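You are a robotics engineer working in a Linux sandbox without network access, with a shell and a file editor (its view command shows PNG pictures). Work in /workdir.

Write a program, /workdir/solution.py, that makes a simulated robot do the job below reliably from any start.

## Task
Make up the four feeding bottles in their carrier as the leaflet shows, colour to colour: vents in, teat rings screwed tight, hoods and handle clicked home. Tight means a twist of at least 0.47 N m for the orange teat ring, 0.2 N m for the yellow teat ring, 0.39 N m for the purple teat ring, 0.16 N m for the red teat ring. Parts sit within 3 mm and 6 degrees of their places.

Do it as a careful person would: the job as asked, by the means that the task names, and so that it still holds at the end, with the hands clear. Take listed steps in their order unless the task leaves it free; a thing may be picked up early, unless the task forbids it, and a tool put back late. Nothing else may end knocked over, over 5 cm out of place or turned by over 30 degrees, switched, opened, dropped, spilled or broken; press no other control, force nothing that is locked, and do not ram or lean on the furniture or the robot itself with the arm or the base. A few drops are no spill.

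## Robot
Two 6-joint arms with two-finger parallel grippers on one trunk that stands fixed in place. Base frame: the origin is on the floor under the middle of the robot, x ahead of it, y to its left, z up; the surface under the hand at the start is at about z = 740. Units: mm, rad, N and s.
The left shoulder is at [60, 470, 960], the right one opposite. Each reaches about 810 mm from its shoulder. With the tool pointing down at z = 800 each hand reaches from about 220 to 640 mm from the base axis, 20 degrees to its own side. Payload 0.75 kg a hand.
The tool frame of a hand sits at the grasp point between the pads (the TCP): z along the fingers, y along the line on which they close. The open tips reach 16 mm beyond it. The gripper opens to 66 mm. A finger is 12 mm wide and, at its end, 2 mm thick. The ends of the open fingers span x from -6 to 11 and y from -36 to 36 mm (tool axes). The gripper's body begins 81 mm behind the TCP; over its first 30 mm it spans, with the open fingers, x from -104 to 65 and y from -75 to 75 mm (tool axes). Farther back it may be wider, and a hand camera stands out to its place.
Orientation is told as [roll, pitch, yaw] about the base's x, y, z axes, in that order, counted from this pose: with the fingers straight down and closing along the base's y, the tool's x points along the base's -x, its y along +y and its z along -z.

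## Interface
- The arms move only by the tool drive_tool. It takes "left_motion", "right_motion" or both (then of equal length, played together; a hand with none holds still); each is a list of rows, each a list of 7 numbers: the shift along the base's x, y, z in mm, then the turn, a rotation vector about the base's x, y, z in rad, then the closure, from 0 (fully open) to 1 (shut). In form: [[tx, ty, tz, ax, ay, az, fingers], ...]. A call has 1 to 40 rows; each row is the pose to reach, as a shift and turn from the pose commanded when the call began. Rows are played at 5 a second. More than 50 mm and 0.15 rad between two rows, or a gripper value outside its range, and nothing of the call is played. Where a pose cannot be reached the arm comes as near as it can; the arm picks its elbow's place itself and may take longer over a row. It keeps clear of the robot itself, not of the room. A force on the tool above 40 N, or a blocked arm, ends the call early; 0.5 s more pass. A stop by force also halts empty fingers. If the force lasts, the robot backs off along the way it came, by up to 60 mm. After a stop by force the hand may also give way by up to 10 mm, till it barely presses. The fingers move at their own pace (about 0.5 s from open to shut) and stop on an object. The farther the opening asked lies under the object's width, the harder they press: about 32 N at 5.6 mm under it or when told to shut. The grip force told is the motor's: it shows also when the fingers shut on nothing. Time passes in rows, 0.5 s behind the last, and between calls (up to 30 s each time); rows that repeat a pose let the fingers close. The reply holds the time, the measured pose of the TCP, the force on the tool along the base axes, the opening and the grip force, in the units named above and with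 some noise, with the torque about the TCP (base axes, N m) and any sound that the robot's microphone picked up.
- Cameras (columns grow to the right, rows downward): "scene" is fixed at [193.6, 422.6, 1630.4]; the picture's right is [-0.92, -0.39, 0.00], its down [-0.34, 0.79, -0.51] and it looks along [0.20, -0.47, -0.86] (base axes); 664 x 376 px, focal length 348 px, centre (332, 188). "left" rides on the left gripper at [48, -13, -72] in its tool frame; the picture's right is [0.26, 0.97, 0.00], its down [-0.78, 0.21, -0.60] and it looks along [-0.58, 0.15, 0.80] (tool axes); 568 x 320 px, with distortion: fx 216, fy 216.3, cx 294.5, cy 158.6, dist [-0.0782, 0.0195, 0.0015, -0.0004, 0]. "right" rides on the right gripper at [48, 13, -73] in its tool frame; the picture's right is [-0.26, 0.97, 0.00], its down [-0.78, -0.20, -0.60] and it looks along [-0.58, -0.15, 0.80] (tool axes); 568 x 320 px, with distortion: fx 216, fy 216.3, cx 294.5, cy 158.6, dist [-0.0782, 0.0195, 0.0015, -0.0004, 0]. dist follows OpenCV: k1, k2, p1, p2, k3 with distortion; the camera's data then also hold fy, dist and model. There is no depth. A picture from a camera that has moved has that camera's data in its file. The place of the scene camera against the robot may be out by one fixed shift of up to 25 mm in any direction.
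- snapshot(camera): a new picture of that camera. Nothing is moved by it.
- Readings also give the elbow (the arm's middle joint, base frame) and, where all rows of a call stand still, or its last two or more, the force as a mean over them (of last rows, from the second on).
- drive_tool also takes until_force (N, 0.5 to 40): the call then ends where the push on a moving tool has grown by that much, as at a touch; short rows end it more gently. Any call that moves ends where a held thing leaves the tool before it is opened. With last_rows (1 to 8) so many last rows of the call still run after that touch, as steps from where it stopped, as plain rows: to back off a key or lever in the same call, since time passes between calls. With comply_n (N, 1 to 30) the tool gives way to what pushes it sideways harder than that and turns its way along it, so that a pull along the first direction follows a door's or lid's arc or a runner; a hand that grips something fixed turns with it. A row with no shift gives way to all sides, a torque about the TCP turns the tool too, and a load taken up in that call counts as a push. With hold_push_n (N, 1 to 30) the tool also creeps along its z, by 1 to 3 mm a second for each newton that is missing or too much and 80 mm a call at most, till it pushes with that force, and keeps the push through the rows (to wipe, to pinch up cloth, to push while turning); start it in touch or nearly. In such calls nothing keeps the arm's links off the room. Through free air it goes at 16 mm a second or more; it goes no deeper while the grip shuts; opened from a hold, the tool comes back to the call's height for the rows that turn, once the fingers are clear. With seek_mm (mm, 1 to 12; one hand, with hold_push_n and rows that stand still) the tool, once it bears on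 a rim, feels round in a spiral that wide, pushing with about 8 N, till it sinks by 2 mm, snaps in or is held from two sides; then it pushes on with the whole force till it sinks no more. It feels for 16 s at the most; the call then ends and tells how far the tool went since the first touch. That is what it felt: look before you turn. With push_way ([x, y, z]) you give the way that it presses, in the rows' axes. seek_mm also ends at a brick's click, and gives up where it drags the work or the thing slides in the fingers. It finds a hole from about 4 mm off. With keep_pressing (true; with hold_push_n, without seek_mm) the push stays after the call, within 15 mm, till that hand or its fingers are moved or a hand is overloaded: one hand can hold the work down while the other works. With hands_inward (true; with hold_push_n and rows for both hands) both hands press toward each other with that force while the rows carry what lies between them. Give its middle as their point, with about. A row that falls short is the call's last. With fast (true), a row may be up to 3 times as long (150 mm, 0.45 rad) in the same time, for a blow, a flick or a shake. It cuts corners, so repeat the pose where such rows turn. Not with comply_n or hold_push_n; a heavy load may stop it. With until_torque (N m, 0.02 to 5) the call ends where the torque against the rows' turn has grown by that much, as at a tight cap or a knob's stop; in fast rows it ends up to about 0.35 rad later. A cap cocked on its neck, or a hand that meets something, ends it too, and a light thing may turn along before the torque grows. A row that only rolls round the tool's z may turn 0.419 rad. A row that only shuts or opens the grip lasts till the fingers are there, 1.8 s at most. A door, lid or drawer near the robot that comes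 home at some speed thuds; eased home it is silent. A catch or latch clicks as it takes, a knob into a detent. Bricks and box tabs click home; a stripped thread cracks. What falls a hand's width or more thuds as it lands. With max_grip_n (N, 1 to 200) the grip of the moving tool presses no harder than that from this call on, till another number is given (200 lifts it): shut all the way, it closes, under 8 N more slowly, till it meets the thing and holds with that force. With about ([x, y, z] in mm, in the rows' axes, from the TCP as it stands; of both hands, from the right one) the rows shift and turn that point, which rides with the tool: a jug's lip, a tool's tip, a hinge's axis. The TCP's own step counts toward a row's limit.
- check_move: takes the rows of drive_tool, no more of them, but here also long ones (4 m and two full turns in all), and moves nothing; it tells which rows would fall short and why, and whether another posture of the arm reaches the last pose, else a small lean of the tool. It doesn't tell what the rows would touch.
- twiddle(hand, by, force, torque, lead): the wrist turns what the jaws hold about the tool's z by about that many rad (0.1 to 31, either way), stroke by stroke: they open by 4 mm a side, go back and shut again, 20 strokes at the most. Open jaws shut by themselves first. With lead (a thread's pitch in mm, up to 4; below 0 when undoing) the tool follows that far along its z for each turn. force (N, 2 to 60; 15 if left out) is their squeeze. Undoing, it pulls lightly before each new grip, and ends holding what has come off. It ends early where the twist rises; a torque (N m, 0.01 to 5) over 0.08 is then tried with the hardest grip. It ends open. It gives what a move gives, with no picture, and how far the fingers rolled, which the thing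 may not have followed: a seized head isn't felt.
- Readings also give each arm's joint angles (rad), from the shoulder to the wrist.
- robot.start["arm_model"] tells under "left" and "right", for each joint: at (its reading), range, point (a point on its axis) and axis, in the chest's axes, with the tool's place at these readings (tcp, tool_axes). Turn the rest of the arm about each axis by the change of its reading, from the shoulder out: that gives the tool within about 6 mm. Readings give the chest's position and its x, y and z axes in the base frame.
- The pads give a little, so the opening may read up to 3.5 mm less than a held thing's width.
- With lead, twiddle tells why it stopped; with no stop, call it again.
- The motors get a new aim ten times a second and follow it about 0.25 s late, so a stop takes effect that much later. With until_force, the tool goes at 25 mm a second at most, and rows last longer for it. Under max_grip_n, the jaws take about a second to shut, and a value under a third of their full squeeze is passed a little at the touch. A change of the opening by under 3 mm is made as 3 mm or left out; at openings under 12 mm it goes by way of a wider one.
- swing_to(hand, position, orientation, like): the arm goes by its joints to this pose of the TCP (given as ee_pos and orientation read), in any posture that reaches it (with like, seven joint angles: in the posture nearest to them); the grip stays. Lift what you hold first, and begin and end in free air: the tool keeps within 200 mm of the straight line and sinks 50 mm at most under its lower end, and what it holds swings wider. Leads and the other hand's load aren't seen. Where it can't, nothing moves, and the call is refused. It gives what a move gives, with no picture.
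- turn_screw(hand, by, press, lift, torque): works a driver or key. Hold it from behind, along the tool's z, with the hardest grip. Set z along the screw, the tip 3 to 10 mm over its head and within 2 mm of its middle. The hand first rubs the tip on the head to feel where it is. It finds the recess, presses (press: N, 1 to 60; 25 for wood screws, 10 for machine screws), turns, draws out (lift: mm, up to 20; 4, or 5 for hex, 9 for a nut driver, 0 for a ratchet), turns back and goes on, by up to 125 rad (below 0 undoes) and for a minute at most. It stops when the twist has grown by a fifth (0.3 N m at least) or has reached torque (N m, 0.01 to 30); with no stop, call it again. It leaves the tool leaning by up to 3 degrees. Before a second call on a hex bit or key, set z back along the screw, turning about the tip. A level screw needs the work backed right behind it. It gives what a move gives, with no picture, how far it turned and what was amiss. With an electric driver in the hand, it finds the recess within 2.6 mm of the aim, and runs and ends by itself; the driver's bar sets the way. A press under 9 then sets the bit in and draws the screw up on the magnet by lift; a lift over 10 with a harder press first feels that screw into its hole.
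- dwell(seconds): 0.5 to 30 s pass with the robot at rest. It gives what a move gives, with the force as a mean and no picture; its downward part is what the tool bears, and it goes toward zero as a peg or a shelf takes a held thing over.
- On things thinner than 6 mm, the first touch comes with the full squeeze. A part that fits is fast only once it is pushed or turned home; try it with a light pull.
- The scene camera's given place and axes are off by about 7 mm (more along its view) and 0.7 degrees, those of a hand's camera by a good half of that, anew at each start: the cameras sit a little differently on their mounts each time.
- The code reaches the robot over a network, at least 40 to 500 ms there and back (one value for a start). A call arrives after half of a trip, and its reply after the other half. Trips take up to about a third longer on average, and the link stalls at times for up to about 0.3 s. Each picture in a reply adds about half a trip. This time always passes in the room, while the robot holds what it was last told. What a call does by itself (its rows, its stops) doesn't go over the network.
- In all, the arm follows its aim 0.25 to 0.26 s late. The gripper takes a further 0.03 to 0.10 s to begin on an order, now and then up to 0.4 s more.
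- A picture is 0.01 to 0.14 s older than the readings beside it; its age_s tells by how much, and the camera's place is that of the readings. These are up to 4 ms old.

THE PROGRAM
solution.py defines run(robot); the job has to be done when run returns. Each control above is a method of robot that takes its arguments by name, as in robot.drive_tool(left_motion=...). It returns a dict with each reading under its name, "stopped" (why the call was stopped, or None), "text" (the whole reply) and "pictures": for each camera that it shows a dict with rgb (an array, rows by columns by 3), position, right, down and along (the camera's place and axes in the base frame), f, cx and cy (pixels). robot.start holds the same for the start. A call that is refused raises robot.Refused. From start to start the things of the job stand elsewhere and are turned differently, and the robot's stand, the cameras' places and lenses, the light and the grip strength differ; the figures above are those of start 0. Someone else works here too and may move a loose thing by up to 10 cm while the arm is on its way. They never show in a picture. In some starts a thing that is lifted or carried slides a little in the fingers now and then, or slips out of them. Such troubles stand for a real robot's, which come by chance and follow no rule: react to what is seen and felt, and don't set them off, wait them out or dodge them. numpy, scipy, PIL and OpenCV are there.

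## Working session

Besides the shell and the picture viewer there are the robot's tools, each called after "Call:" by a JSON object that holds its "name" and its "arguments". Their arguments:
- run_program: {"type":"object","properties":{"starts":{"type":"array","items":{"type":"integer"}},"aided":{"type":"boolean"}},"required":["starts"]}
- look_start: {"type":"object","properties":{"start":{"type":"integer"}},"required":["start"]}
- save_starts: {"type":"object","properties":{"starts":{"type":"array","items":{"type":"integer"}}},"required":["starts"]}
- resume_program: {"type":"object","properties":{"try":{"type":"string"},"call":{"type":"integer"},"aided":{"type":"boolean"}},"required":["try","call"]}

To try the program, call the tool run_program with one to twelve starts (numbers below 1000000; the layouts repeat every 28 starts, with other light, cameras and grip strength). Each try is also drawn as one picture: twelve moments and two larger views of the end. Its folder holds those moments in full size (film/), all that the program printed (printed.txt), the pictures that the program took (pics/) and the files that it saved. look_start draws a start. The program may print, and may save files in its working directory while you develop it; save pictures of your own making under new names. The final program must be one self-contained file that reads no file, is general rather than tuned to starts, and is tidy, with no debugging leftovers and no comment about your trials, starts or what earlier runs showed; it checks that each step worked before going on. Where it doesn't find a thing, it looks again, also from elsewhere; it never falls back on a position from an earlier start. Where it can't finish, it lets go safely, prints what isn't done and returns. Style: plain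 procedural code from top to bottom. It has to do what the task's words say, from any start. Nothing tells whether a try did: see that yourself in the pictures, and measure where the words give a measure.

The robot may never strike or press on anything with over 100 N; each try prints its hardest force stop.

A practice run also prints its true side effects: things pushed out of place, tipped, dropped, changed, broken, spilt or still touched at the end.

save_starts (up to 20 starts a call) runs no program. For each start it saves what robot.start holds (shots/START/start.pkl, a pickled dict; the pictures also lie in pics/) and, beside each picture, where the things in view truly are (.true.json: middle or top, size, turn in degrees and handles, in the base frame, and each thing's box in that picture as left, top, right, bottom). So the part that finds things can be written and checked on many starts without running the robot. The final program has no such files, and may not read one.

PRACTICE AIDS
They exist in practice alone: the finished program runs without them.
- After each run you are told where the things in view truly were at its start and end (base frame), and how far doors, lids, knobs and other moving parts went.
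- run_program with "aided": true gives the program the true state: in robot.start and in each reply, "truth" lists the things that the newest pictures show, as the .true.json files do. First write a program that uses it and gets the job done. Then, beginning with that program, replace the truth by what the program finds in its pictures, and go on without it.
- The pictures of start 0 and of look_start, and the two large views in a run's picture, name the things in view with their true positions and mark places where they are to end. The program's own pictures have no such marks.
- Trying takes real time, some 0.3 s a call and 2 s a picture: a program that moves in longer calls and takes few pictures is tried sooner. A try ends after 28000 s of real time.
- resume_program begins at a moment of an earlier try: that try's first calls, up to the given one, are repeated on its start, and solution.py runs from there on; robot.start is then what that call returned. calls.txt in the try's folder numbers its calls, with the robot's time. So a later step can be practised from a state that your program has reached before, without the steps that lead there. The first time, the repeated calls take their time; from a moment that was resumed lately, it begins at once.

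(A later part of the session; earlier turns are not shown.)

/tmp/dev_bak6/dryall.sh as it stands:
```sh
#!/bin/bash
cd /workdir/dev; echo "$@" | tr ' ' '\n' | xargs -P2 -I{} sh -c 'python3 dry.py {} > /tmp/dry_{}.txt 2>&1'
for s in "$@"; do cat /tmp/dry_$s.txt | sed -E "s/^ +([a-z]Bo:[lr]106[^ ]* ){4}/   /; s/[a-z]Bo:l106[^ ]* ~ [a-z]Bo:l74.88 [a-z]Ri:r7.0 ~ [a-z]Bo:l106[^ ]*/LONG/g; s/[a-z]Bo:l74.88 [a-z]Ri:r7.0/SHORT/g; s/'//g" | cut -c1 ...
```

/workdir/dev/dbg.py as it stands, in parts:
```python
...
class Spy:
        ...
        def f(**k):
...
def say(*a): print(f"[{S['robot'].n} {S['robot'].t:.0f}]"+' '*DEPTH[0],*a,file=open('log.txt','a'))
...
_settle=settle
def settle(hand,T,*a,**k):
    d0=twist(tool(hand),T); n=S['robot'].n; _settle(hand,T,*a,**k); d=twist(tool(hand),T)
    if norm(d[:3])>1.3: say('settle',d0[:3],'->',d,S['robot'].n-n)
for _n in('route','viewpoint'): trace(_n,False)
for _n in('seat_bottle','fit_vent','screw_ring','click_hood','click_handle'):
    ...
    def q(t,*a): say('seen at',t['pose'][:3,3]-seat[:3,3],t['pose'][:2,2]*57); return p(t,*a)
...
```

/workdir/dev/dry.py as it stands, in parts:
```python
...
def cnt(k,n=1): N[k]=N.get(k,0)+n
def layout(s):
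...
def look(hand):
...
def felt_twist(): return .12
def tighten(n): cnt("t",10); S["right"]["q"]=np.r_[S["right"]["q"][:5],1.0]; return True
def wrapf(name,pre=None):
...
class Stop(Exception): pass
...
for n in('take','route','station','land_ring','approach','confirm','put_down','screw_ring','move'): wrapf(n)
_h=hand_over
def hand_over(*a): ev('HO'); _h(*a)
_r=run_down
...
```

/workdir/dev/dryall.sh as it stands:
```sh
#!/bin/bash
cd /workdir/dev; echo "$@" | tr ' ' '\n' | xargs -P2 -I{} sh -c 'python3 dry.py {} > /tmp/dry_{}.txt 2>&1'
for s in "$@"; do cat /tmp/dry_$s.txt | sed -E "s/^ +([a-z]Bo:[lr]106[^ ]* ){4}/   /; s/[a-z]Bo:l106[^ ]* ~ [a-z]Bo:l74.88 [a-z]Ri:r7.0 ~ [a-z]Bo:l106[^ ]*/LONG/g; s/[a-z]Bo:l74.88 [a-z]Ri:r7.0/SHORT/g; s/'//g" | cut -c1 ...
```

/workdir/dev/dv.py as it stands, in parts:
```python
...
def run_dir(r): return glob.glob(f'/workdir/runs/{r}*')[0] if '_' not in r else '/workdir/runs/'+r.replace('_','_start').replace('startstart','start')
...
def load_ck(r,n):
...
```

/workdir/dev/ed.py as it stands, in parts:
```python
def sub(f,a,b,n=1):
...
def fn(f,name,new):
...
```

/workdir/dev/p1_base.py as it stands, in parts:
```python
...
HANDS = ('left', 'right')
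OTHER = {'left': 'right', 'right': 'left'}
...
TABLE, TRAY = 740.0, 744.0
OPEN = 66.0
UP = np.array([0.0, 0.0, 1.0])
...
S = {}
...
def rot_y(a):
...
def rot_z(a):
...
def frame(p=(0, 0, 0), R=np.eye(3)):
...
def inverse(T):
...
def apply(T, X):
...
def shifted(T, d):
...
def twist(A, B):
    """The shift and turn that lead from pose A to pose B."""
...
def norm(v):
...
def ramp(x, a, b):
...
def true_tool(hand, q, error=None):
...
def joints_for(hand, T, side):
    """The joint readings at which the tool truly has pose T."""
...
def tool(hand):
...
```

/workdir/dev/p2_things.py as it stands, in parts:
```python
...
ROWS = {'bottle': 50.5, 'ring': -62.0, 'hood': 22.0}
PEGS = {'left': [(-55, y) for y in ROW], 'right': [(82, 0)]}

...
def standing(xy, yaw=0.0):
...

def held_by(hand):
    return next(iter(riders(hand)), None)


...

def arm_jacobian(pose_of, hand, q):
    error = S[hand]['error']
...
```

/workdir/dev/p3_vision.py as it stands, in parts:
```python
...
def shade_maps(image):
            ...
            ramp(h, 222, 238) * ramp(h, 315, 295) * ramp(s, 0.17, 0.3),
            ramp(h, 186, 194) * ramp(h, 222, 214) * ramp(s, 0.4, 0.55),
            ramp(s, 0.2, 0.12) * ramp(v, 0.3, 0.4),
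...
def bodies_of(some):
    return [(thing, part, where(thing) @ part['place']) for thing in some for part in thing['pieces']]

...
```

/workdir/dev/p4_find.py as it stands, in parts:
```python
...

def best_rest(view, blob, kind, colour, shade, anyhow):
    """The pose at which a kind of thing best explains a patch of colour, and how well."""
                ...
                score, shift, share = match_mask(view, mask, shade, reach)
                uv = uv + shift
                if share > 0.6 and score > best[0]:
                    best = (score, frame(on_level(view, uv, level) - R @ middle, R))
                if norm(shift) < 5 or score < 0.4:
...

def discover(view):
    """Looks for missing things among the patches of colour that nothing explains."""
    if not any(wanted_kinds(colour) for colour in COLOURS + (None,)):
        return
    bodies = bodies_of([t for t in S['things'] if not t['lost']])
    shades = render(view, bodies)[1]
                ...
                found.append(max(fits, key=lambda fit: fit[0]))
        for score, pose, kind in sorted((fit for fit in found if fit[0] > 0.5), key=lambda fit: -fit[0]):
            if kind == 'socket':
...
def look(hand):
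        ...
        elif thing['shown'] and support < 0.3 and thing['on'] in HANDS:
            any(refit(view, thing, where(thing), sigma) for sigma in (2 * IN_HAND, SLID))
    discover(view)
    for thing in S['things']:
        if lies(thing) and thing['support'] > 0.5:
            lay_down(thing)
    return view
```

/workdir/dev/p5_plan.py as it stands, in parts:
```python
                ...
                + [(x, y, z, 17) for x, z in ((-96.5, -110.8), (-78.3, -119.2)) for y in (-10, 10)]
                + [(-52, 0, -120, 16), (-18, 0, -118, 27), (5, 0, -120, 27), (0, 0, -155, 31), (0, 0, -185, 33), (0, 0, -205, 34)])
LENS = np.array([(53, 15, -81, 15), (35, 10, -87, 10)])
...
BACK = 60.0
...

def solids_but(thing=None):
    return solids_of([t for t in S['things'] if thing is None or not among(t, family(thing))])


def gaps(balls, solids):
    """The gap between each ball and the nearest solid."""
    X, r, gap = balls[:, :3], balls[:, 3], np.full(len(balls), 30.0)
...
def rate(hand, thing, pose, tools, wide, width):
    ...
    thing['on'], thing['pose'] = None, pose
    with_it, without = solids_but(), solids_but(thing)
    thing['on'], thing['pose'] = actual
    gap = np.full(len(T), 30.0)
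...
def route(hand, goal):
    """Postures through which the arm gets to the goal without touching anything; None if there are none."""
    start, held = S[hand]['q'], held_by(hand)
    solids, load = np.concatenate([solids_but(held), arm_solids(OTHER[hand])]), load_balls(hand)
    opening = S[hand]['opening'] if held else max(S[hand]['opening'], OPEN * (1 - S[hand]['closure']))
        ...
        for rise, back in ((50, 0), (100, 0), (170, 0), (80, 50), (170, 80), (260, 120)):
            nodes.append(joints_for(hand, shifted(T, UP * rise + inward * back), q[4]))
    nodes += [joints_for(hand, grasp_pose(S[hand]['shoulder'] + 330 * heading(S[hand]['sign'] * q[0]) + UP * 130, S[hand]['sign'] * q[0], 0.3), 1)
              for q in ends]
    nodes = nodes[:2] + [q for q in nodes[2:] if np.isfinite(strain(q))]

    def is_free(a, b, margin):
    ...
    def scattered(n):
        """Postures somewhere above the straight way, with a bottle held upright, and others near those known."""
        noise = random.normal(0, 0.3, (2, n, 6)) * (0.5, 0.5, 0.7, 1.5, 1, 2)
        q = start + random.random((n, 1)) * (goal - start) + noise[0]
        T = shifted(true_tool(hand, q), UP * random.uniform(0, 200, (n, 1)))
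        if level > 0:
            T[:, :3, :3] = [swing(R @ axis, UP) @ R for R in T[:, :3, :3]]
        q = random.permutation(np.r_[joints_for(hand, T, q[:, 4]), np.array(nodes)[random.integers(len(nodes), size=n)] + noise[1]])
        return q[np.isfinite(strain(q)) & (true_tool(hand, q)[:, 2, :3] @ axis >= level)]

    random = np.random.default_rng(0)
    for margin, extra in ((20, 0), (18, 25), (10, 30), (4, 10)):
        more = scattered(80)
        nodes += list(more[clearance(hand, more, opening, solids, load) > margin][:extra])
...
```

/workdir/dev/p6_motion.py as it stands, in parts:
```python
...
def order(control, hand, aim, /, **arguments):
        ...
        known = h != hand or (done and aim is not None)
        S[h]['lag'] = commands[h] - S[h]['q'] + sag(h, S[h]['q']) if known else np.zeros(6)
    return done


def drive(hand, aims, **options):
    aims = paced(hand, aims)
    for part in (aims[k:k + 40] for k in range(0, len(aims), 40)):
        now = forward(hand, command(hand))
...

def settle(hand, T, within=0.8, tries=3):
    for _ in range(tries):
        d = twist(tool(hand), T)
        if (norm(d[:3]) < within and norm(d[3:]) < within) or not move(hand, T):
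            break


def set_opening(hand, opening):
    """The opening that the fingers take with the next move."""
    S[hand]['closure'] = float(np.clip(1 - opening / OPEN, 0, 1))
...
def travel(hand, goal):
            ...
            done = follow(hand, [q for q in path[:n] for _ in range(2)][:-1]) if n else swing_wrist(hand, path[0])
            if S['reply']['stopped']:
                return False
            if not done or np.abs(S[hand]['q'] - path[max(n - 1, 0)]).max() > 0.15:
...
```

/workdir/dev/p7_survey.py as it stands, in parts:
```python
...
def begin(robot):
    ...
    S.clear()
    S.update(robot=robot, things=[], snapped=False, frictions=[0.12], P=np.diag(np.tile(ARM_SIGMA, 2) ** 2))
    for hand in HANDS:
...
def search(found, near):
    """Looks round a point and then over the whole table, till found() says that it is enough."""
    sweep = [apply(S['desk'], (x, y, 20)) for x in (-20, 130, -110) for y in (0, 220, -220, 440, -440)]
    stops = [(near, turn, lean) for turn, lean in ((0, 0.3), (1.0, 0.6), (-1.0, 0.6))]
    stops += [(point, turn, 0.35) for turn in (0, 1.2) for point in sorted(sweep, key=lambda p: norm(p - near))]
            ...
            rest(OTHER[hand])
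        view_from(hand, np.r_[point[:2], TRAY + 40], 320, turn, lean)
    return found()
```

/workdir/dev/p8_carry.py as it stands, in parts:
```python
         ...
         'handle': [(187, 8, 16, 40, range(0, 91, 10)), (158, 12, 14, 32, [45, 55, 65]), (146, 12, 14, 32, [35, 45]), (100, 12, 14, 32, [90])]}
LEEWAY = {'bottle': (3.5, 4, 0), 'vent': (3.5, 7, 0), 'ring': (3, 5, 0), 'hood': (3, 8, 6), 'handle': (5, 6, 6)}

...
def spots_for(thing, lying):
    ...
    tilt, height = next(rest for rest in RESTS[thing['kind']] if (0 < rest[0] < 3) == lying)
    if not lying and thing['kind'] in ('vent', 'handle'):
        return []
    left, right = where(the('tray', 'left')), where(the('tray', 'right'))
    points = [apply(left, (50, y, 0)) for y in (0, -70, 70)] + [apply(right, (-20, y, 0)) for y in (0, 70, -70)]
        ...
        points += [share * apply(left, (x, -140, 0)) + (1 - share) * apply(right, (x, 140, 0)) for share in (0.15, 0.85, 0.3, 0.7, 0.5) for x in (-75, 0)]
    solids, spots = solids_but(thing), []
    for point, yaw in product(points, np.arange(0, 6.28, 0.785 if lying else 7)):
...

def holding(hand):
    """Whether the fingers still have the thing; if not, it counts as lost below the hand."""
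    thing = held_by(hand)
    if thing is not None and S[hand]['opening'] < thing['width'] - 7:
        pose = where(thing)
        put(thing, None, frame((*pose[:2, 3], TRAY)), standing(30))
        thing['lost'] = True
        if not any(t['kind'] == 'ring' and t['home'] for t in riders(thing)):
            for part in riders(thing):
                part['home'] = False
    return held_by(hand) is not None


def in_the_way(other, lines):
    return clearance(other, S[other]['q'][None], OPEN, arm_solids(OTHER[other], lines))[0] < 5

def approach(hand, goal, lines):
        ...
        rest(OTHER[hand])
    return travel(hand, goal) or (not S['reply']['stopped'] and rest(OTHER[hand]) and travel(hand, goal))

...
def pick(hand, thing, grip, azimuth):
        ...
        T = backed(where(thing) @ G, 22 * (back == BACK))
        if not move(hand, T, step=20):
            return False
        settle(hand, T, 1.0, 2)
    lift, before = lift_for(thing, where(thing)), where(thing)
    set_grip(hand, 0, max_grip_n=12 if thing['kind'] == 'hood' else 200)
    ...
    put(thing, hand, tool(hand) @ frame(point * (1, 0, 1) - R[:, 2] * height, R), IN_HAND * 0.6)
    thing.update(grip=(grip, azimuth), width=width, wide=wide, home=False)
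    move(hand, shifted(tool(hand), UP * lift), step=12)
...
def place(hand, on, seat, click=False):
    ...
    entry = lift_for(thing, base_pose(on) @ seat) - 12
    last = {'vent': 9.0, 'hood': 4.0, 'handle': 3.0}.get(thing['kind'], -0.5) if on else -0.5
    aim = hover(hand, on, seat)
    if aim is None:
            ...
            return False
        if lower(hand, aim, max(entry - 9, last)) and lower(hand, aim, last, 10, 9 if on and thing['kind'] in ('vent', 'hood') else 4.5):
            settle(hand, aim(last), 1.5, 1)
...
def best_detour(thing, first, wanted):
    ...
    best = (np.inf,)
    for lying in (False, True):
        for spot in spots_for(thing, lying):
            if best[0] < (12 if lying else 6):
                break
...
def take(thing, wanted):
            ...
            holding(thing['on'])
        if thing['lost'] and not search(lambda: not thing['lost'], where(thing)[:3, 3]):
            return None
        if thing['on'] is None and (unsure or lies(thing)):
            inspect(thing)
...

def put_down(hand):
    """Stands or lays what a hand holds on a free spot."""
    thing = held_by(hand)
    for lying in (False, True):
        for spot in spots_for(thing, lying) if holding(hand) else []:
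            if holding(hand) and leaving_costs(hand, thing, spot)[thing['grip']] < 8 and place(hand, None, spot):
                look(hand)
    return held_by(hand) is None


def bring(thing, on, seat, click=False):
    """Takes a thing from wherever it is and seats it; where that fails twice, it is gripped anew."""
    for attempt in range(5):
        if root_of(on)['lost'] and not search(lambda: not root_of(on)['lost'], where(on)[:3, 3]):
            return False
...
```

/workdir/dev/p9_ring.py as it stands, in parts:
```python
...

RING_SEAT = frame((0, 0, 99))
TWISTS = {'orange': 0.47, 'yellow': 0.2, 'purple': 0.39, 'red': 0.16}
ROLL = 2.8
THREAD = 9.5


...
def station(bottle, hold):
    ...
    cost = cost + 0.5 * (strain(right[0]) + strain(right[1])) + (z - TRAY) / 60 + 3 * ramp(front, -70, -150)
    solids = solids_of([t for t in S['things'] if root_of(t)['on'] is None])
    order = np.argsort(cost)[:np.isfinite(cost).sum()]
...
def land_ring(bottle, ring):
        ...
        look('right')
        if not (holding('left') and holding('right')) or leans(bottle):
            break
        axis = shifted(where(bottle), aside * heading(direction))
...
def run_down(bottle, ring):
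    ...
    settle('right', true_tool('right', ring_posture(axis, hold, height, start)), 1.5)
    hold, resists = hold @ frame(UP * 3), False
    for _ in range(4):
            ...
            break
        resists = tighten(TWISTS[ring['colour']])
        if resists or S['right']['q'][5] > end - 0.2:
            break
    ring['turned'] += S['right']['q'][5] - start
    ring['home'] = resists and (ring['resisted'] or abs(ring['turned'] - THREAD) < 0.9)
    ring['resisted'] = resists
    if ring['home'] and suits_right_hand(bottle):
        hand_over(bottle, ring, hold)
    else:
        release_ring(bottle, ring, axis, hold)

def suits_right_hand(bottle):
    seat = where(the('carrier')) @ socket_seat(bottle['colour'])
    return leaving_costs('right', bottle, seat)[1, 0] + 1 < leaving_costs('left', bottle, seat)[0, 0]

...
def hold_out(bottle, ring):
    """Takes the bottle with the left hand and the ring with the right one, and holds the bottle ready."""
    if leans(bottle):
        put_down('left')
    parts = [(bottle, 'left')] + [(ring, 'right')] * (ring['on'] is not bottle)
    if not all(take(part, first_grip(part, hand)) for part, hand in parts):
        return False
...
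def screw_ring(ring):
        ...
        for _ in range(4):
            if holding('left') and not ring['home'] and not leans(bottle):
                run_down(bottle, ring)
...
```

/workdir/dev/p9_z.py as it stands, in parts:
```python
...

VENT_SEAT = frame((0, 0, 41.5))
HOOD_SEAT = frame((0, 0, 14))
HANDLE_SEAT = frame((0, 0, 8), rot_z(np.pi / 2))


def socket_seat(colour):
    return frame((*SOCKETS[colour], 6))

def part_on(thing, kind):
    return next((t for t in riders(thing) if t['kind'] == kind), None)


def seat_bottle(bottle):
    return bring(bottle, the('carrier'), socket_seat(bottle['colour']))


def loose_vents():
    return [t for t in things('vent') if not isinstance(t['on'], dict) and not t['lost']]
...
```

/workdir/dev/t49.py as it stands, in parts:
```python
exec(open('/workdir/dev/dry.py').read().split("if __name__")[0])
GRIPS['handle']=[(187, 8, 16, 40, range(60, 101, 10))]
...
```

View /workdir/v/a.png

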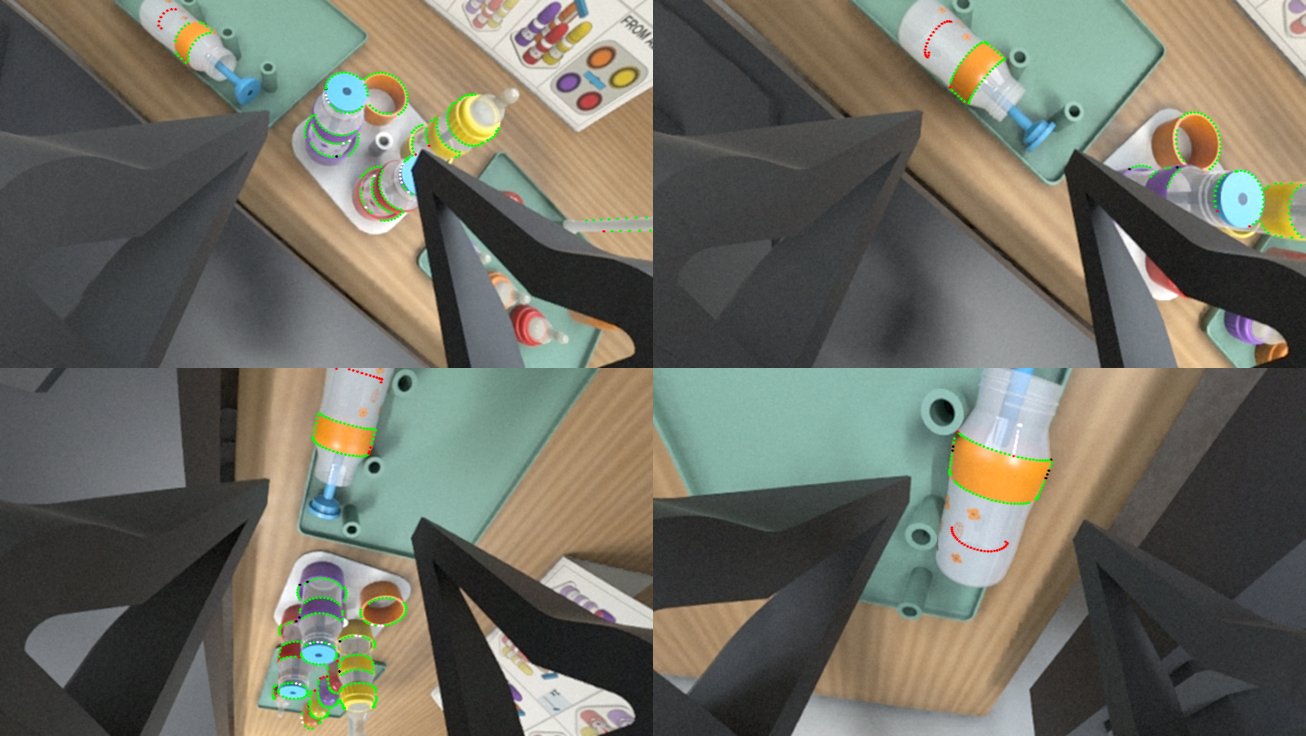

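```bash
cd /workdir/dev; cat > /tmp/e2.py <<'E'
from ed import *
# --- things
sub('p2','''PEGS = {''','''VENT_SEAT = frame((0, 0, 41.5))
RING_SEAT = frame((0, 0, 99))
HOOD_SEAT = frame((0, 0, 14))
HANDLE_SEAT = frame((0, 0, 8), rot_z(np.pi / 2))
PEGS = {''')
sub('p2','''def held_by(hand):''','''def part_on(thing, kind):
    return next((t for t in riders(thing) if t['kind'] == kind), None)


def root_of(thing):
    return root_of(thing['on']) if isinstance(thing['on'], dict) else thing


def held_by(hand):''')
sub('p2','''def arm_jacobian(''','''def lose(thing):
    """A thing that has fallen is kept out of sight, far under its last place, till it is found again."""
    for part in riders(thing) if part_on(thing, 'ring') is None else ():
        lose(part)
    put(thing, None, frame((*where(thing)[:2, 3], 0)), standing(30))
    thing.update(lost=True, home=False, turned=0.0, resisted=False)


def arm_jacobian(''')
fn('p8','root_of',''); fn('p9_z','part_on','')
sub('p9_z','''VENT_SEAT = frame((0, 0, 41.5))
HOOD_SEAT = frame((0, 0, 14))
HANDLE_SEAT = frame((0, 0, 8), rot_z(np.pi / 2))


''','')
sub('p9_ring','RING_SEAT = frame((0, 0, 99))\n','')
# --- vision
sub('p3','ramp(h, 222, 214) * ramp(s, 0.4, 0.55)','ramp(h, 222, 214) * ramp(s + 0.2 * ramp(v, 0.65, 0.9), 0.4, 0.55)')
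sub('p3',"for thing in some for part in thing['pieces']]","for thing in some if where(thing)[2, 3] > TABLE / 2 for part in thing['pieces']]")
sub('p4','''def best_rest(''','''def point_right(view, bottle):
    """A bottle's band looks the same from both ends; the long end is where the picture is pale."""
    poses = where(bottle), where(bottle) @ frame(142.7 * UP, rot_y(np.pi))
    a, b = ((render(view, [(None, bottle['pieces'][0], pose)])[1] >= 0) & (view['open'] > 0) for pose in poses)
    pale = [view['small'][SHADES.index('white')][mask] for mask in (a & ~b, b & ~a)]
    if min(map(len, pale)) > 40 and pale[1].mean() > pale[0].mean() + 0.25:
        put(bottle, None, poses[1], doubt(bottle, 3))


def best_rest(''')
sub('p4','''                uv = uv + shift
                if share > 0.6 and score > best[0]:
                    best = (score, frame''','''                uv = uv + shift
                if share > 0.6 and score - 0.08 * (tilt > 0) > best[0]:
                    best = (score - 0.08 * (tilt > 0), frame''')
sub('p4',"if fit[0] > 0.5)","if fit[0] > 0.45)")
sub('p4','''def discover(view):
    """Looks for missing things among the patches of colour that nothing explains."""
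    if not any(wanted_kinds(colour) for colour in COLOURS + (None,)):
        return
''','''def find_on_seats(view):
    """A lost part may have fallen onto what it belongs on."""
    for kind, under, seat in (('vent', 'bottle', VENT_SEAT), ('ring', 'bottle', RING_SEAT @ frame(5 * UP)), ('hood', 'ring', HOOD_SEAT @ frame(3 * UP))):
        for thing in things(kind):
            for base in things(under, thing['colour']):
                if thing['lost'] and upright(base) and not root_of(base)['lost'] and not part_on(base, kind) and not part_on(base, 'ring'):
                    if refit(view, thing, where(base) @ seat, np.array([1.5, 1.5, 2.5, 4, 4, 0])):
                        put(thing, base, where(thing), np.array([1.0, 1.0, 2.0, 2.0, 2.0, 0]))


def discover(view):
    """Looks for missing things among the patches of colour that nothing explains."""
    find_on_seats(view)
    if not any(wanted_kinds(colour) for colour in COLOURS + (None,)):
        return
''')
sub('p4','''            any(refit(view, thing, where(thing), sigma) for sigma in (2 * IN_HAND, SLID))
    discover(view)
    for thing in S['things']:
        if lies(thing) and thing['support'] > 0.5:
            lay_down(thing)
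''','''            for turn, sigma in ((0, 2 * IN_HAND), (0, SLID), (0.35, SLID), (-0.35, SLID), (0.7, SLID), (-0.7, SLID)):
                if refit(view, thing, tool(thing['on']) @ frame(R=rot_y(turn)) @ thing['pose'], sigma):
                    break
    discover(view)
    for thing in S['things']:
        if lies(thing) and thing['support'] > 0.5:
            lay_down(thing)
            if thing['kind'] == 'bottle':
                point_right(view, thing)
''')
# --- clearance
sub('p5','(0, 0, -155, 31), (0, 0, -185, 33), (0, 0, -205, 34)]','(0, 0, -155, 38), (0, 0, -185, 46), (0, 0, -205, 46)]')
fn('p5','solids_but','''
def solids_but(thing=None):
    """The room that the other things take up; the tall handle, which may lean, is given more."""
    others = [t for t in S['things'] if thing is None or not among(t, family(thing))]
    return np.concatenate([solids_of([t]) + np.r_[np.zeros(8), 8 * (t['kind'] == 'handle')] for t in others] + [np.zeros((0, 9))])
''')
sub('p5','''    with_it, without = solids_but(), solids_but(thing)
''','''    without = solids_but(thing)
    with_it = np.concatenate([without, solids_of(family(thing))])
''')
sub('p9_ring',"solids = solids_of([t for t in S['things'] if root_of(t)['on'] is None])","solids = solids_but(bottle, held_by('right'))")
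fn('p5','solids_but','''
def solids_but(*some):
    """The room that all other things take up; the tall handle, which may lean, is given more."""
    apart = [t for thing in some if thing for t in family(thing)]
    return np.concatenate([solids_of([t]) + np.r_[np.zeros(8), 8 * (t['kind'] == 'handle')] for t in S['things'] if not among(t, apart)]
                          + [np.zeros((0, 9))])
''')
# --- motion
sub('p6','''np.zeros(6)
    return done
''','''np.zeros(6)
    return done and not bumped()


def bumped():
    return bool(S['reply']['stopped']) or 'leant on' in S['reply']['text']
''')
sub('p6',"""            if S['reply']['stopped']:
                return False""","""            if bumped():
                return False""")
sub('p8',"(not S['reply']['stopped'] and rest(","(not bumped() and rest(")
fn('p6','settle','''
def settle(hand, T, within=0.8, tries=3):
    """Corrects the tool's pose a few times; gives the distance that is left."""
    for _ in range(tries):
        d = twist(tool(hand), T)
        if (norm(d[:3]) < within and norm(d[3:]) < within) or not move(hand, T):
            break
    return norm(twist(tool(hand), T)[:3])
''')
sub('p7','''    stops = [(near''','''    for hand in () if found() else HANDS:
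        put_down(hand)
    stops = [(near''')
sub('p7','''        view_from(hand, np.r_[point[:2], TRAY + 40], 320, turn, lean)''','''        if not held_by(hand):
            view_from(hand, np.r_[point[:2], TRAY + 40], 320, turn, lean)''')
sub('p7','''    """Looks round a point and then over the whole table, till found() says that it is enough."""''','''    """With empty hands, looks round a point and then over the whole table, till found() says that it is enough."""''')
# --- carrying
sub('p8','''    if not lying and thing['kind'] in ('vent', 'handle'):
        return []
''','')
sub('p8','''    for lying in (False, True):
        for spot in spots_for(thing, lying):
            if best[0]''','''    for lying in (False, True)[thing['kind'] in TOP_HEAVY:]:
        for spot in spots_for(thing, lying):
            if best[0]''')
sub('p8',"LEEWAY = {","TOP_HEAVY = ('vent', 'handle')\nLEEWAY = {")
fn('p8','holding','''
def holding(hand):
    """Whether the fingers still have the thing, which may have slid till they caught a narrower part of it."""
    thing, opening = held_by(hand), S[hand]['opening']
    if thing is not None and opening < thing['width'] - 7:
        corners = [(abs(2 * r - opening - 1.5), z) for t in family(thing)
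                   for r, z in np.concatenate([part['profile'] for part in t['pieces']]) + (0, (inverse(where(thing)) @ where(t))[2, 3])]
        misfit, height = min([corner for corner in corners if corner[1] > thing['height']], default=(np.inf, 0))
        if misfit < 6 and opening > 10 and S['reply'][hand + '_grip_force'] > 4:
            put(thing, hand, where(thing) @ frame((thing['height'] - height) * UP), SLID)
            thing.update(height=height, width=opening + 1.5)
        else:
            lose(thing)
    return held_by(hand) is not None
''')
sub('p8','''        if not move(hand, T, step=20):
            return False
        settle(hand, T, 1.0, 2)
''','''        if not move(hand, T, step=20 if back == BACK else 9) or settle(hand, T, 1.0, 2) > 8 or bumped():
            move(hand, backed(where(thing) @ G, BACK))
            return False
''')
sub('p8',"thing.update(grip=(grip, azimuth), width=width,","thing.update(grip=(grip, azimuth), height=height, width=width,")
fn('p8','hover','''
def ways_to(hand, goal):
    """For each turn of the held thing about its axis at a goal: the turn, its cost and the postures of its lines."""
    thing = held_by(hand)
    turns = frame(R=rot_z(np.array([0, np.pi]) if thing['kind'] == 'handle' else AZIMUTHS))
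    return turns, *rate(hand, thing, goal, turns @ inverse(thing['pose']), thing['wide'], thing['width'])


def hover(hand, on, seat):
    """Brings the held thing over its seat. Gives the tool's pose as a function of the thing's height over the seat."""
    thing = held_by(hand)
    turns, cost, lines = ways_to(hand, base_pose(on) @ seat)
    k = (cost + 0.2 * np.abs(lines[:, 0] - S[hand]['q']).sum(1)).argmin()
    if not (np.isfinite(cost[k]) and approach(hand, lines[k, 6], lines[k, [0, 3, 6]]) and holding(hand)):
        return None
    return lambda height: shifted(base_pose(on) @ seat @ turns[k], UP * height) @ inverse(thing['pose'])
''')
sub('p8','''    last = {'vent': 9.0, 'hood': 4.0, 'handle': 3.0}.get(thing['kind'], -0.5) if on else -0.5
''','''    last, short = LAST_STEPS[thing['kind']] if on else (-0.5, 8)
''')
sub('p8',"LEEWAY = {","""# How far over its seat a thing is let go or pressed, and by how much it may stop short of that.
LAST_STEPS = {'bottle': (-0.5, 4.5), 'vent': (9, 9), 'hood': (4, 9), 'handle': (3, 4.5)}
# How far a seated thing may be off: sideways, in degrees, and upward while it is not pressed home.
LEEWAY = {""")
sub('p8',"lower(hand, aim, last, 10, 9 if on and thing['kind'] in ('vent', 'hood') else 4.5)","lower(hand, aim, last, 10, short)")
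sub('p8','''        if thing['lost'] and not search(lambda: not thing['lost'], where(thing)[:3, 3]):
            return None
''','''        if thing['lost'] and (not search(lambda: not thing['lost'], where(thing)[:3, 3]) or thing['on'] is not None):
            return None
''')
fn('p8','put_down','''
def put_down(hand):
    """Stands or lays what a hand holds on a free spot."""
    if not holding(hand):
        return True
    look(hand)
    thing = held_by(hand)
    spots = [(ways_to(hand, spot)[1].min() + (8 if lying else 30 * (thing['kind'] in TOP_HEAVY)), spot)
             for lying in (False, True) for spot in spots_for(thing, lying)]
    for cost, spot in sorted(spots, key=lambda o: o[0])[:4]:
        if np.isfinite(cost) and holding(hand) and place(hand, None, spot):
            look(hand)
    return held_by(hand) is None
''')
# --- ring
fn('p9_ring','leans','''
def astray(thing):
    """Whether a held part has slid too far in the fingers, or the bottle has tipped toward the left hand, where the right one would graze it."""
    if thing['on'] not in HANDS:
        return False
    point = UP * grips_of(thing)[thing['grip'][0], 0]
    off = norm(apply(grip_poses(thing)[thing['grip']] @ thing['pose'], point) - point)
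    return off > (9 if thing['kind'] == 'bottle' else 6) or thing['on'] == 'left' and thing['pose'][2, 2] < -0.11
''')
sub('p9_ring',"or leans(bottle):\n            break","or astray(bottle) or astray(ring):\n            break")
sub('p9_ring','''    if leans(bottle):
        put_down('left')
''','''    for part in (ring, bottle):
        if astray(part):
            put_down(part['on'])
''')
sub('p9_ring',"not leans(bottle)","not astray(bottle)")
sub('p9_ring',"if not all(take(part, first_grip(part, hand)) for part, hand in parts):","if not (all(take(part, first_grip(part, hand)) for part, hand in parts) and bottle['on'] == 'left'):")
fn('p9_ring','tighten','''
def twist_on(needed, before):
    """Twists the ring on in ever smaller steps, till it has twice taken the needed torque with some to spare, or takes no more.

    Gives the torques between ring and bottle, each the mean of what both hands felt."""
    goal, felt, peak = 1.15 * needed + 0.06, [0.0], S['right']['q'][5]
    while sorted(before + felt)[-2] < goal and S['right']['q'][5] < min(peak + 0.1, ROLL + 0.15):
        step = np.clip((goal - max(before + felt)) / (5 * needed), 0.025, 0.15)
        if not (drive('right', [command('right') + (0, 0, 0, 0, 0, step)] * 3) and holding('left')):
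            break
        felt.append((felt_twist() - np.median(S['frictions']) - S['reply']['left_torque'][2] - 0.01) / 2)
        peak = S['right']['q'][5] if felt[-1] == max(felt) else peak
    return felt


def leave_to_right(bottle, ring, hold):
    """The left hand lets go and leaves the bottle to the right one, which has it by the ring."""
    drive('right', [S['right']['q'] - sag('right', S['right']['q'])] * 2)
    set_grip('left', OPEN)
    put(bottle, 'right', tool('right') @ hold @ inverse(RING_SEAT), IN_HAND * 1.5)
    put(ring, bottle, where(bottle) @ RING_SEAT, standing(0.5))
    bottle.update(grip=(1, 0), height=106, width=47, wide=OPEN, lost=False)
    look('left')


def renew_grip(bottle, ring, hold):
    """The left hand takes the bottle afresh while the right one has it by the ring."""
    height, depth, width = grips_of(bottle)[0, :3]
    leave_to_right(bottle, ring, hold)
    settle('left', shifted(tool('left'), apply(where(bottle), UP * height) - apply(tool('left'), (3, 0, depth))), 1.2)
    set_grip('left', 0)
    put(bottle, 'left', where(bottle), IN_HAND)
    bottle.update(grip=(0, 0), height=height, width=width)


def tighten(bottle, ring, hold):
    """Gives the torque that the ring has taken. Where the bottle slips too soon, it is gripped afresh."""
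    needed, felt = TWISTS[ring['colour']], [0.0]
    drive('right', [command('right')] * 3, max_grip_n=200)
    for attempt in range(4):
        if attempt:
            renew_grip(bottle, ring, hold)
        felt += twist_on(needed, felt)
        taken = np.mean(sorted(felt)[-2:])
        if not (0.3 < taken < needed + 0.07 and S['right']['q'][5] < ROLL - 0.1 and holding('left')):
            break
    return taken
''')
fn('p9_ring','hand_over','')
sub('p9_ring',"hold, resists = hold @ frame(UP * 3), False","hold, taken = hold @ frame(UP * 3), 0.0")
sub('p9_ring','''        resists = tighten(TWISTS[ring['colour']])
        if resists or S['right']['q'][5] > end - 0.2:
            break
    ring['turned'] += S['right']['q'][5] - start
''','''        taken = tighten(bottle, ring, hold)
        if taken > 0.1 or S['right']['q'][5] > end - 0.2:
            break
    resists = taken > TWISTS[ring['colour']] + 0.02
    ring['turned'] += S['right']['q'][5] - start
''')
sub('p9_ring','''    if ring['home'] and suits_right_hand(bottle):
        hand_over(bottle, ring, hold)
    else:
        release_ring(bottle, ring, axis, hold)''','''    if S['right']['opening'] > 42 and (not holding('left') or ring['home'] and suits_right_hand(bottle)):
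        leave_to_right(bottle, ring, hold)
        move('left', backed(tool('left'), BACK + 20))
        look('left')
    else:
        release_ring(bottle, ring, axis, hold)''')
E
PYTHONPATH=/workdir/dev python3 /tmp/e2.py && sed -n '/^def release_ring/,/^def twist_on/p' p9_ring.py | head -5
```

```text
def release_ring(bottle, ring, axis, hold):
    """Lets go of the ring on the bottle and finds both anew."""
    height = ring_height(bottle, hold)
    moved = (tool('right') @ hold)[:3, 3] - apply(where(bottle), UP * height)
    put(bottle, 'left', shifted(where(bottle), moved * ramp(norm(moved), 2, 5)), IN_HAND * (1 + norm(moved) / 8))
```

```bash
cd /workdir/dev; python3 - <<'E'
exec(open('/workdir/dev/dv.py').read())
print(glob.glob(run_dir('027_22')+'/ck_*screw*'))
n=sorted(int(f.split('/ck_')[1].split('_')[0]) for f in glob.glob(run_dir('027_22')+'/ck_*hood*'))[0]
load_ck('027_22',n); b=the('bottle','red'); print(grips_of(b)[:5])
for c in COLOURS:
    b=the('bottle',c); seat=where(the('carrier'))@socket_seat(c)
    print(c,leaving_costs('right',b,seat)[:4,0],leaving_costs('left',b,seat)[:4,0])
E
grep -c hand_over ../runs/027_*/log.txt
```

```text
['/workdir/runs/027_start22/ck_495_screw_ring.pkl', '/workdir/runs/027_start22/ck_573_screw_ring.pkl', '/workdir/runs/027_start22/ck_402_screw_ring.pkl', '/workdir/runs/027_start22/ck_277_screw_ring.pkl']
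[[ 74.     3.    49.6   66.     1.54   0.  ]
 [ 74.     3.    49.6   66.     1.54   1.  ]
 [106.    10.    47.    66.     0.     0.  ]
 [106.    10.    47.    66.     0.17   0.  ]
 [106.    10.    47.    66.     0.17   1.  ]]
red [2.03  inf  inf  inf] [25.89   inf   inf  0.83]
orange [inf inf inf inf] [2.54  inf  inf 1.67]
yellow [inf inf inf inf] [inf inf inf inf]
purple [inf inf inf inf] [1.82  inf 0.47 0.62]
../runs/027_start10/log.txt:0
../runs/027_start12/log.txt:0
../runs/027_start14/log.txt:0
../runs/027_start16/log.txt:0
../runs/027_start17/log.txt:0
../runs/027_start2/log.txt:0
../runs/027_start22/log.txt:0
../runs/027_start25/log.txt:0
../runs/027_start27/log.txt:0
../runs/027_start3/log.txt:0
../runs/027_start4/log.txt:0
../runs/027_start9/log.txt:0
```

```bash
cd /workdir/dev; grep -c hand_over ../runs/02[3-6]_*/log.txt; cat > /tmp/e3.py <<'E'
from ed import *
sub('p9_ring',"ROLL = 2.8\n","ROLL = 2.8\nBY_BAND, BY_RING = (0, 0), (2, 0)\n")
sub('p9_ring',"grip=(1, 0)","grip=BY_RING")
sub('p9_ring',"grip=(0, 0)","grip=BY_BAND")
sub('p9_ring',"leaving_costs('right', bottle, seat)[1, 0] + 1 < leaving_costs('left', bottle, seat)[0, 0]","leaving_costs('right', bottle, seat)[BY_RING] + 1 < leaving_costs('left', bottle, seat)[BY_BAND]")
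sub('p9_ring','''    height = ring_height(bottle, hold)
    moved =''','''    if not holding('left'):
        return
    height = ring_height(bottle, hold)
    moved =''')
E
PYTHONPATH=/workdir/dev python3 /tmp/e3.py; python3 - <<'E'
import re
s=open('/workdir/dev/dry.py').read()
s=s.replace('def tighten(n): cnt("t",10); S["right"]["q"]=np.r_[S["right"]["q"][:5],1.0]; return True','def tighten(*a): cnt("t",10); S["right"]["q"]=np.r_[S["right"]["q"][:5],1.0]; return .6')
s=s.replace("_h=hand_over\ndef hand_over","_h=leave_to_right\ndef leave_to_right")
open('/workdir/dev/dry.py','w').write(s)
s=open('/workdir/dev/dbg.py').read()
s=s.replace("'hand_over'","'leave_to_right','renew_grip','lose'")
s=s.replace("def settle(hand,T,*a,**k):\n    d0=twist(tool(hand),T); n=S['robot'].n; _settle(hand,T,*a,**k); d=twist(tool(hand),T)\n    if norm(d[:3])>1.3: say('settle',d0[:3],'->',d,S['robot'].n-n)","def settle(hand,T,*a,**k):\n    d0=twist(tool(hand),T); n=S['robot'].n; r=_settle(hand,T,*a,**k); d=twist(tool(hand),T)\n    if norm(d[:3])>1.3: say('settle',d0[:3],'->',d,S['robot'].n-n)\n    return r")
s+='''_tighten=tighten
def tighten(b,r,h):
    v=_tighten(b,r,h); say('taken %.2f'%v,r['name']); return v
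_astray=astray
def astray(t):
    v=_astray(t)
    if v: say('ASTRAY',t['name'],t['pose'][:3,3],t['pose'][:3,2]*57)
    return v
'''
open('/workdir/dev/dbg.py','w').write(s)
E
grep -n 'return r' dbg.py | head -3; time ./dryall.sh 0 2 3 10 17 27
```

```text
../runs/024_start25/log.txt:0
../runs/024_start3/log.txt:0
../runs/025_start25/log.txt:0
../runs/026_start0/log.txt:0
../runs/026_start16/log.txt:0
../runs/026_start22/log.txt:0
../runs/026_start25/log.txt:0
../runs/026_start3/log.txt:0
../runs/026_start5/log.txt:0
20:            return r
73:        return r
85:    return r
== 0 OK {pick: 24, call: 371, t: 968, look: 191, swing: 8} cpu 61
   Ve:l73/60 Ve:r73/40 Ve:l73/50 Ve:l73/80 pBo:r106/30 ~ SHORT ~ pBo:r106/30 oBo:r106/10 ~ SHORT HO SHORT SHORT rHo:r14/50 pHo:r14/30f yHo:r14/30f oHo:r14/10 Ha:r187/40f
== 2 OPEN 10 {pick: 11, call: 133, t: 325, look: 78, swing: 6, Froute: 2, Fapproach: 1, Fscrew_ring: 1, Fput_down: 2} cpu 35
   Ve:l73/0 Ve:l73/80 Ve:l73/70 Ve:l73/80 yBo:l106/0 ~ SHORT !route(left) !route(left) !approach(left) !screw_ring(yellow ring) !put_down(right) !put_down(right)
== 3 OK {pick: 24, call: 370, t: 981, look: 188, swing: 10} cpu 60
   Ve:l73/30 Ve:l73/20 Ve:l73/80 Ve:l73/90 LONG yBo:l106/10 ~ SHORT HO SHORT SHORT pHo:r14/40f rHo:r14/20f oHo:r14/10 yHo:r14/10f Ha:r187/40f
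== 10 OK {pick: 27, call: 418, t: 1085, look: 208, swing: 14} cpu 83
   Ve:l73/10 Ve:l73/80f Ve:l73/70 Ve:l73/80 LONG SHORT yBo:r106/30 ~ SHORT ~ yBo:r106/30 SHORT pHo:r14/0 ~ pHo:l14/30 rHo:r14/50 oHo:r14/50 yHo:r14/30f Ha:r187/50 Ha:l187/0
== 17 OK {pick: 25, call: 388, t: 1000, look: 193, swing: 8} cpu 53
   Ve:l73/60 Ve:l73/40f Ve:l73/30 Ve:l73/80 pBo:r106/50 ~ SHORT ~ pBo:r106/50f oBo:l106/30 ~ SHORT SHORT SHORT rHo:r14/0 ~ rHo:l14/30 pHo:r14/50 yHo:r14/50 oHo:r14/30 Ha:r187/80
== 27 OK {pick: 25, call: 373, t: 987, look: 191, swing: 6, Froute: 2, Fapproach: 1, Fpick: 1} cpu 52
   Ve:l73/50 Ve:l73/40f Ve:l73/90 Ve:l73/80f yBo:r106/40 ~ SHORT ~ yBo:r106/40 oBo:l74/88<6> oRi:r7/0 rBo:l74/88<6> rRi:r7/0 SHORT oHo:r14/0 ~ oHo:l14/40 pHo:r14/50 yHo:r14/40f rHo:r14/30f !route(right) !route(right) !approach(right) !pick(right,red hood) rHo:r14/30f Ha:r187/60f
real	3m16.631s
user	5m33.933s
sys	0m9.622s
```

```bash
cd /workdir/dev; cat > t55.py <<'E'
import sys; a=sys.argv[1]; sys.argv=['x']
src=open('/workdir/dev/dry.py').read().split("if __name__")[0]; exec(src)
_route=route
def why(hand,q,tag):
    held=held_by(hand); op=S[hand]['opening'] if held else 66
    B=arm_balls(hand,q[None],op,load_balls(hand))[0]; Ti=inverse(true_tool(hand,q))
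    print(tag,q,true_tool(hand,q)[:3,3],true_tool(hand,q)[:3,2],'clear %.1f'%clearance(hand,q[None],op,np.concatenate([solids_but(held),arm_solids(OTHER[hand])]),load_balls(hand))[0])
    for name,sol in [(t['name'],solids_of([t])) for t in S['things'] if not held or not among(t,family(held))]+[('arm',arm_solids(OTHER[hand]))]:
        g=gaps(B,sol); k=g.argmin()
        if g[k]<14: print('    ',name,'%.1f'%g[k],apply(Ti,B[k,:3]),B[k,3])
    k=(np.maximum(B[:,0]-205,B[:,2]-818)-B[:,3]).argmin(); print('     plate',(np.maximum(B[:,0]-205,B[:,2]-818)-B[:,3])[k],apply(Ti,B[k,:3]))
def route(hand,goal):
    r=_route(hand,goal)
    if r is None: why(hand,S[hand]['q'],'start'); why(hand,goal,'goal'); raise Stop()
    return r
layout(int(a))
try: work()
except Stop: pass
E
(python3 t55.py 2 > /tmp/a2.txt &  python3 t55.py 27 > /tmp/a27.txt; wait); cat /tmp/a2.txt /tmp/a27.txt
```

```text
start [ 0.47  0.94  1.54 -0.94  1.96  2.62] [419.86 455.24 846.09] [-0.26  0.97 -0.03] clear 22.6
     plate 138.6340363799427 [-136.12   77.62 -135.18]
goal [ 1.21  1.02  1.2  -0.   -0.62  0.  ] [ 318.98 -207.33  876.09] [ 0.36 -0.93 -0.03] clear 18.5
     plate 18.516542481030456 [   0.    0. -185.]
start [ 0.78  0.66  1.19 -0.35  0.65 -2.61] [545.41 -49.22 923.99] [ 0.58  0.28 -0.77] clear 23.4
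     plate 188.56803428732115 [ -96.5  -10.  -110.8]
goal [0.05 0.89 1.08 0.05 1.7  0.1 ] [ 506.55 -434.92  815.39] [-0.5   0.03 -0.87] clear 5.3
     handle 13.3 [  8.  60. -87.] 20.0
     plate 209.99767012827948 [ 167.28  -16.74 -178.24]
```

```bash
cd /workdir/dev; cat > /tmp/e4.py <<'E'
from ed import *
sub('p5',"    random = np.random.default_rng(0)\n    for margin, extra in ((20, 0), (18, 25), (10, 30), (4, 10)):\n        more = scattered(80)","    for margin, extra in ((20, 0), (18, 25), (10, 30), (10, 40), (4, 10), (4, 60)):\n        more = scattered(10 + 4 * extra)")
sub('p5',"    start, held = S[hand]['q'], held_by(hand)\n","    start, held, random = S[hand]['q'], held_by(hand), S['random']\n")
sub('p7',"frictions=[0.12], P=","frictions=[0.12], random=np.random.default_rng(0), P=")
E
PYTHONPATH=/workdir/dev python3 /tmp/e4.py
cat > t56.py <<'E'
exec(open('/workdir/dev/dv.py').read())
for s,hand,goal in ((2,'left',[1.21,1.02,1.2,0,-.62,0]),(27,'right',[0.05,0.89,1.08,0.05,1.7,0.1])):
    S.clear(); S.update(pickle.load(open('/tmp/dry_%d.pkl'%s,'rb')))
    out=[]
    for seed in range(8):
        S['random']=np.random.default_rng(seed); t=time.time(); r=route(hand,np.array(goal)); out.append('%s %.1fs'%(len(r) if r else None,time.time()-t))
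    print(s,out); print(np.array(r) if r else '')
E
python3 t56.py
```

```text
2 ['None 6.3s', '5 4.8s', 'None 5.8s', 'None 6.2s', 'None 6.3s', 'None 6.2s', '5 1.2s', 'None 6.2s']

27 ['None 2.5s', 'None 2.4s', 'None 2.6s', 'None 2.5s', 'None 2.6s', 'None 2.6s', 'None 2.9s', 'None 2.5s']
```

```bash
cd /workdir/dev; cat > /tmp/e5.py <<'E'
from ed import *
sub('p5','''    nodes = nodes[:2] + [q for q in nodes[2:] if np.isfinite(strain(q))]
''','''    if level > 0:
        # With the forearm about level, the wrist can swing an upright bottle from one side to the other.
        nodes += [np.array([q[0], 0.95, 0.85, side, bend, -side]) for q in ends for side in (1.57, -1.57) for bend in (-1.1, -0.3, 0.3, 1.1)]
    nodes = nodes[:2] + [q for q in nodes[2:] if np.isfinite(strain(q)) and true_tool(hand, q)[2, :3] @ axis >= level]
''')
sub('p5',"noise = random.normal(0, 0.3, (2, n, 6)) * (0.5, 0.5, 0.7, 1.5, 1, 2)","noise = random.normal(0, 0.4, (2, n, 6)) * random.uniform(0.2, 1, (2, n, 1)) * (0.5, 0.5, 0.7, 1.5, 1, 2)")
sub('p5','''            nodes.append(joints_for(hand, shifted(T, UP * rise + inward * back), q[4]))
''','''            nodes.append(joints_for(hand, shifted(T, UP * rise + inward * back), q[4]))
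        nodes += [joints_for(hand, backed(T, back), q[4]) for back in (() if held else (60, 130))]
''')
E
PYTHONPATH=/workdir/dev python3 /tmp/e5.py; python3 t56.py
```

```text
2 ['None 9.7s', 'None 7.4s', 'None 7.3s', 'None 7.9s', 'None 8.7s', '5 4.4s', 'None 9.6s', 'None 7.4s']

27 ['None 3.3s', 'None 4.2s', 'None 3.8s', 'None 2.9s', 'None 2.7s', 'None 2.6s', 'None 2.6s', 'None 2.8s']
```

```bash
cd /workdir/dev; cat > t57.py <<'E'
exec(open('/workdir/dev/dv.py').read())
S.clear(); S.update(pickle.load(open('/tmp/dry_2.pkl','rb'))); hand='left'; held=held_by(hand); axis=held['pose'][:3,2]
goal=np.array([1.21,1.02,1.2,0,-.62,0]); start=S[hand]['q']; solids=np.concatenate([solids_but(held),arm_solids('right')]); load=load_balls(hand)
print('right',tool('right')[:3,3],S['right']['q'])
def info(q): q=np.atleast_2d(q); return clearance(hand,q,48,solids,load).round(0),(true_tool(hand,q)[:,2,:3]@axis).round(2)
for q0 in (start[0],goal[0]):
  for side in (1.57,-1.57):
    for b in (-1.1,-.3,.3,1.1):
        q=np.array([q0,.95,.85,side,b,-side]); print(q,strain(q),*info(q),true_tool(hand,q)[:3,3])
S['random']=np.random.default_rng(5); r=route(hand,goal)
for q in r: print(q,*info(q),true_tool(hand,q)[:3,3])
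S.clear(); S.update(pickle.load(open('/tmp/dry_27.pkl','rb'))); hand='right'; goal=np.array([0.05,0.89,1.08,0.05,1.7,0.1])
T=true_tool(hand,goal); solids=np.concatenate([solids_but(),arm_solids('left')])
for d in ((0,0,1),(-1,0,0),(0,-1,0),(0,1,0),-T[:3,2]):
    q=joints_for(hand,shifted(T,np.arange(0,121,15)[:,None]*np.array(d)),1); print(d,clearance(hand,q,60,solids).round(0),strain(q).round(1))
E
python3 t57.py
```

```text
right [ 332.32 -370.66 1069.9 ] [ 0.35 -0.39  1.95 -0.    1.33  0.  ]
[ 0.47  0.95  0.85  1.57 -1.1  -1.57] 0.7429800000000002 [-108.] [0.98] [728.52 332.2  997.36]
[ 0.47  0.95  0.85  1.57 -0.3  -1.57] 1.4929800000000002 [-145.] [0.98] [762.09 182.02 974.5 ]
[ 0.47  0.95  0.85  1.57  0.3  -1.57] 1.4929800000000002 [-97.] [0.98] [708.93  76.61 974.4 ]
[ 0.47  0.95  0.85  1.57  1.1  -1.57] 0.7429800000000002 [9.] [0.98] [568.2   14.31 997.08]
[ 0.47  0.95  0.85 -1.57 -1.1   1.57] 0.7429800000000002 [9.] [0.98] [568.26  14.28 997.36]
[ 0.47  0.95  0.85 -1.57 -0.3   1.57] 1.4929800000000002 [-97.] [0.98] [708.95  76.6  974.5 ]
[ 0.47  0.95  0.85 -1.57  0.3   1.57] 1.4929800000000002 [-145.] [0.98] [762.07 182.03 974.4 ]
[ 0.47  0.95  0.85 -1.57  1.1   1.57] 0.7429800000000002 [-108.] [0.98] [728.46 332.23 997.08]
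[ 1.21  0.95  0.85  1.57 -1.1  -1.57] 0.7429800000000002 [30.] [0.98] [459.11 -83.86 997.36]
[ 1.21  0.95  0.85  1.57 -0.3  -1.57] 1.4929800000000002 [14.] [0.98] [ 382.23 -217.16  974.5 ]
[ 1.21  0.95  0.85  1.57  0.3  -1.57] 1.4929800000000002 [30.] [0.98] [ 271.76 -258.82  974.4 ]
[ 1.21  0.95  0.85  1.57  1.1  -1.57] 0.7429800000000002 [30.] [0.98] [ 125.97 -209.49  997.08]
[ 1.21  0.95  0.85 -1.57 -1.1   1.57] 0.7429800000000002 [30.] [0.98] [ 126.   -209.55  997.36]
[ 1.21  0.95  0.85 -1.57 -0.3   1.57] 1.4929800000000002 [30.] [0.98] [ 271.77 -258.84  974.5 ]
[ 1.21  0.95  0.85 -1.57  0.3   1.57] 1.4929800000000002 [14.] [0.98] [ 382.22 -217.14  974.4 ]
[ 1.21  0.95  0.85 -1.57  1.1   1.57] 0.7429800000000002 [30.] [0.98] [459.08 -83.8  997.08]
[ 0.72  0.83  1.31 -1.36  1.83  2.17] [30.] [1.] [522.94 316.19 952.44]
[ 1.14  0.73  1.2  -0.19  0.25  0.3 ] [30.] [0.84] [ 354.62 -154.46  929.34]
[ 1.14  0.73  1.2  -0.19 -0.25  0.3 ] [30.] [0.99] [ 351.9  -192.43 1020.56]
[ 1.21  0.71  1.18 -0.   -0.29  0.  ] [30.] [1.] [ 315.98 -208.78 1048.99]
[ 1.21  1.02  1.2   0.   -0.62  0.  ] [20.] [1.] [ 315.98 -208.78  878.99]
(0, 0, 1) [  9.  -2.  -8. -11. -10.  -1.  11.  17.  24.] [0. 0. 0. 0. 0. 0. 0. 0. 0.]
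(-1, 0, 0) [ 9. 15. 12. 15. 22. 30. 30. 30. 30.] [0. 0. 0. 0. 0. 0. 0. 0. 0.]
(0, -1, 0) [  9.  14.  13.  11.   7.  -8. -18. -26. -34.] [0. 0. 0. 0. 0. 0. 0. 0. 0.]
(0, 1, 0) [  9.   3. -11. -24. -24. -31. -32. -32. -34.] [0. 0. 0. 0. 0. 0. 0. 0. 0.]
[ 0.51 -0.02  0.86] [  9.  -3. -10. -12.  -6.   6.  11.  13.  17.] [0.  0.  0.  0.2 0.7 1.4 inf inf inf]
```

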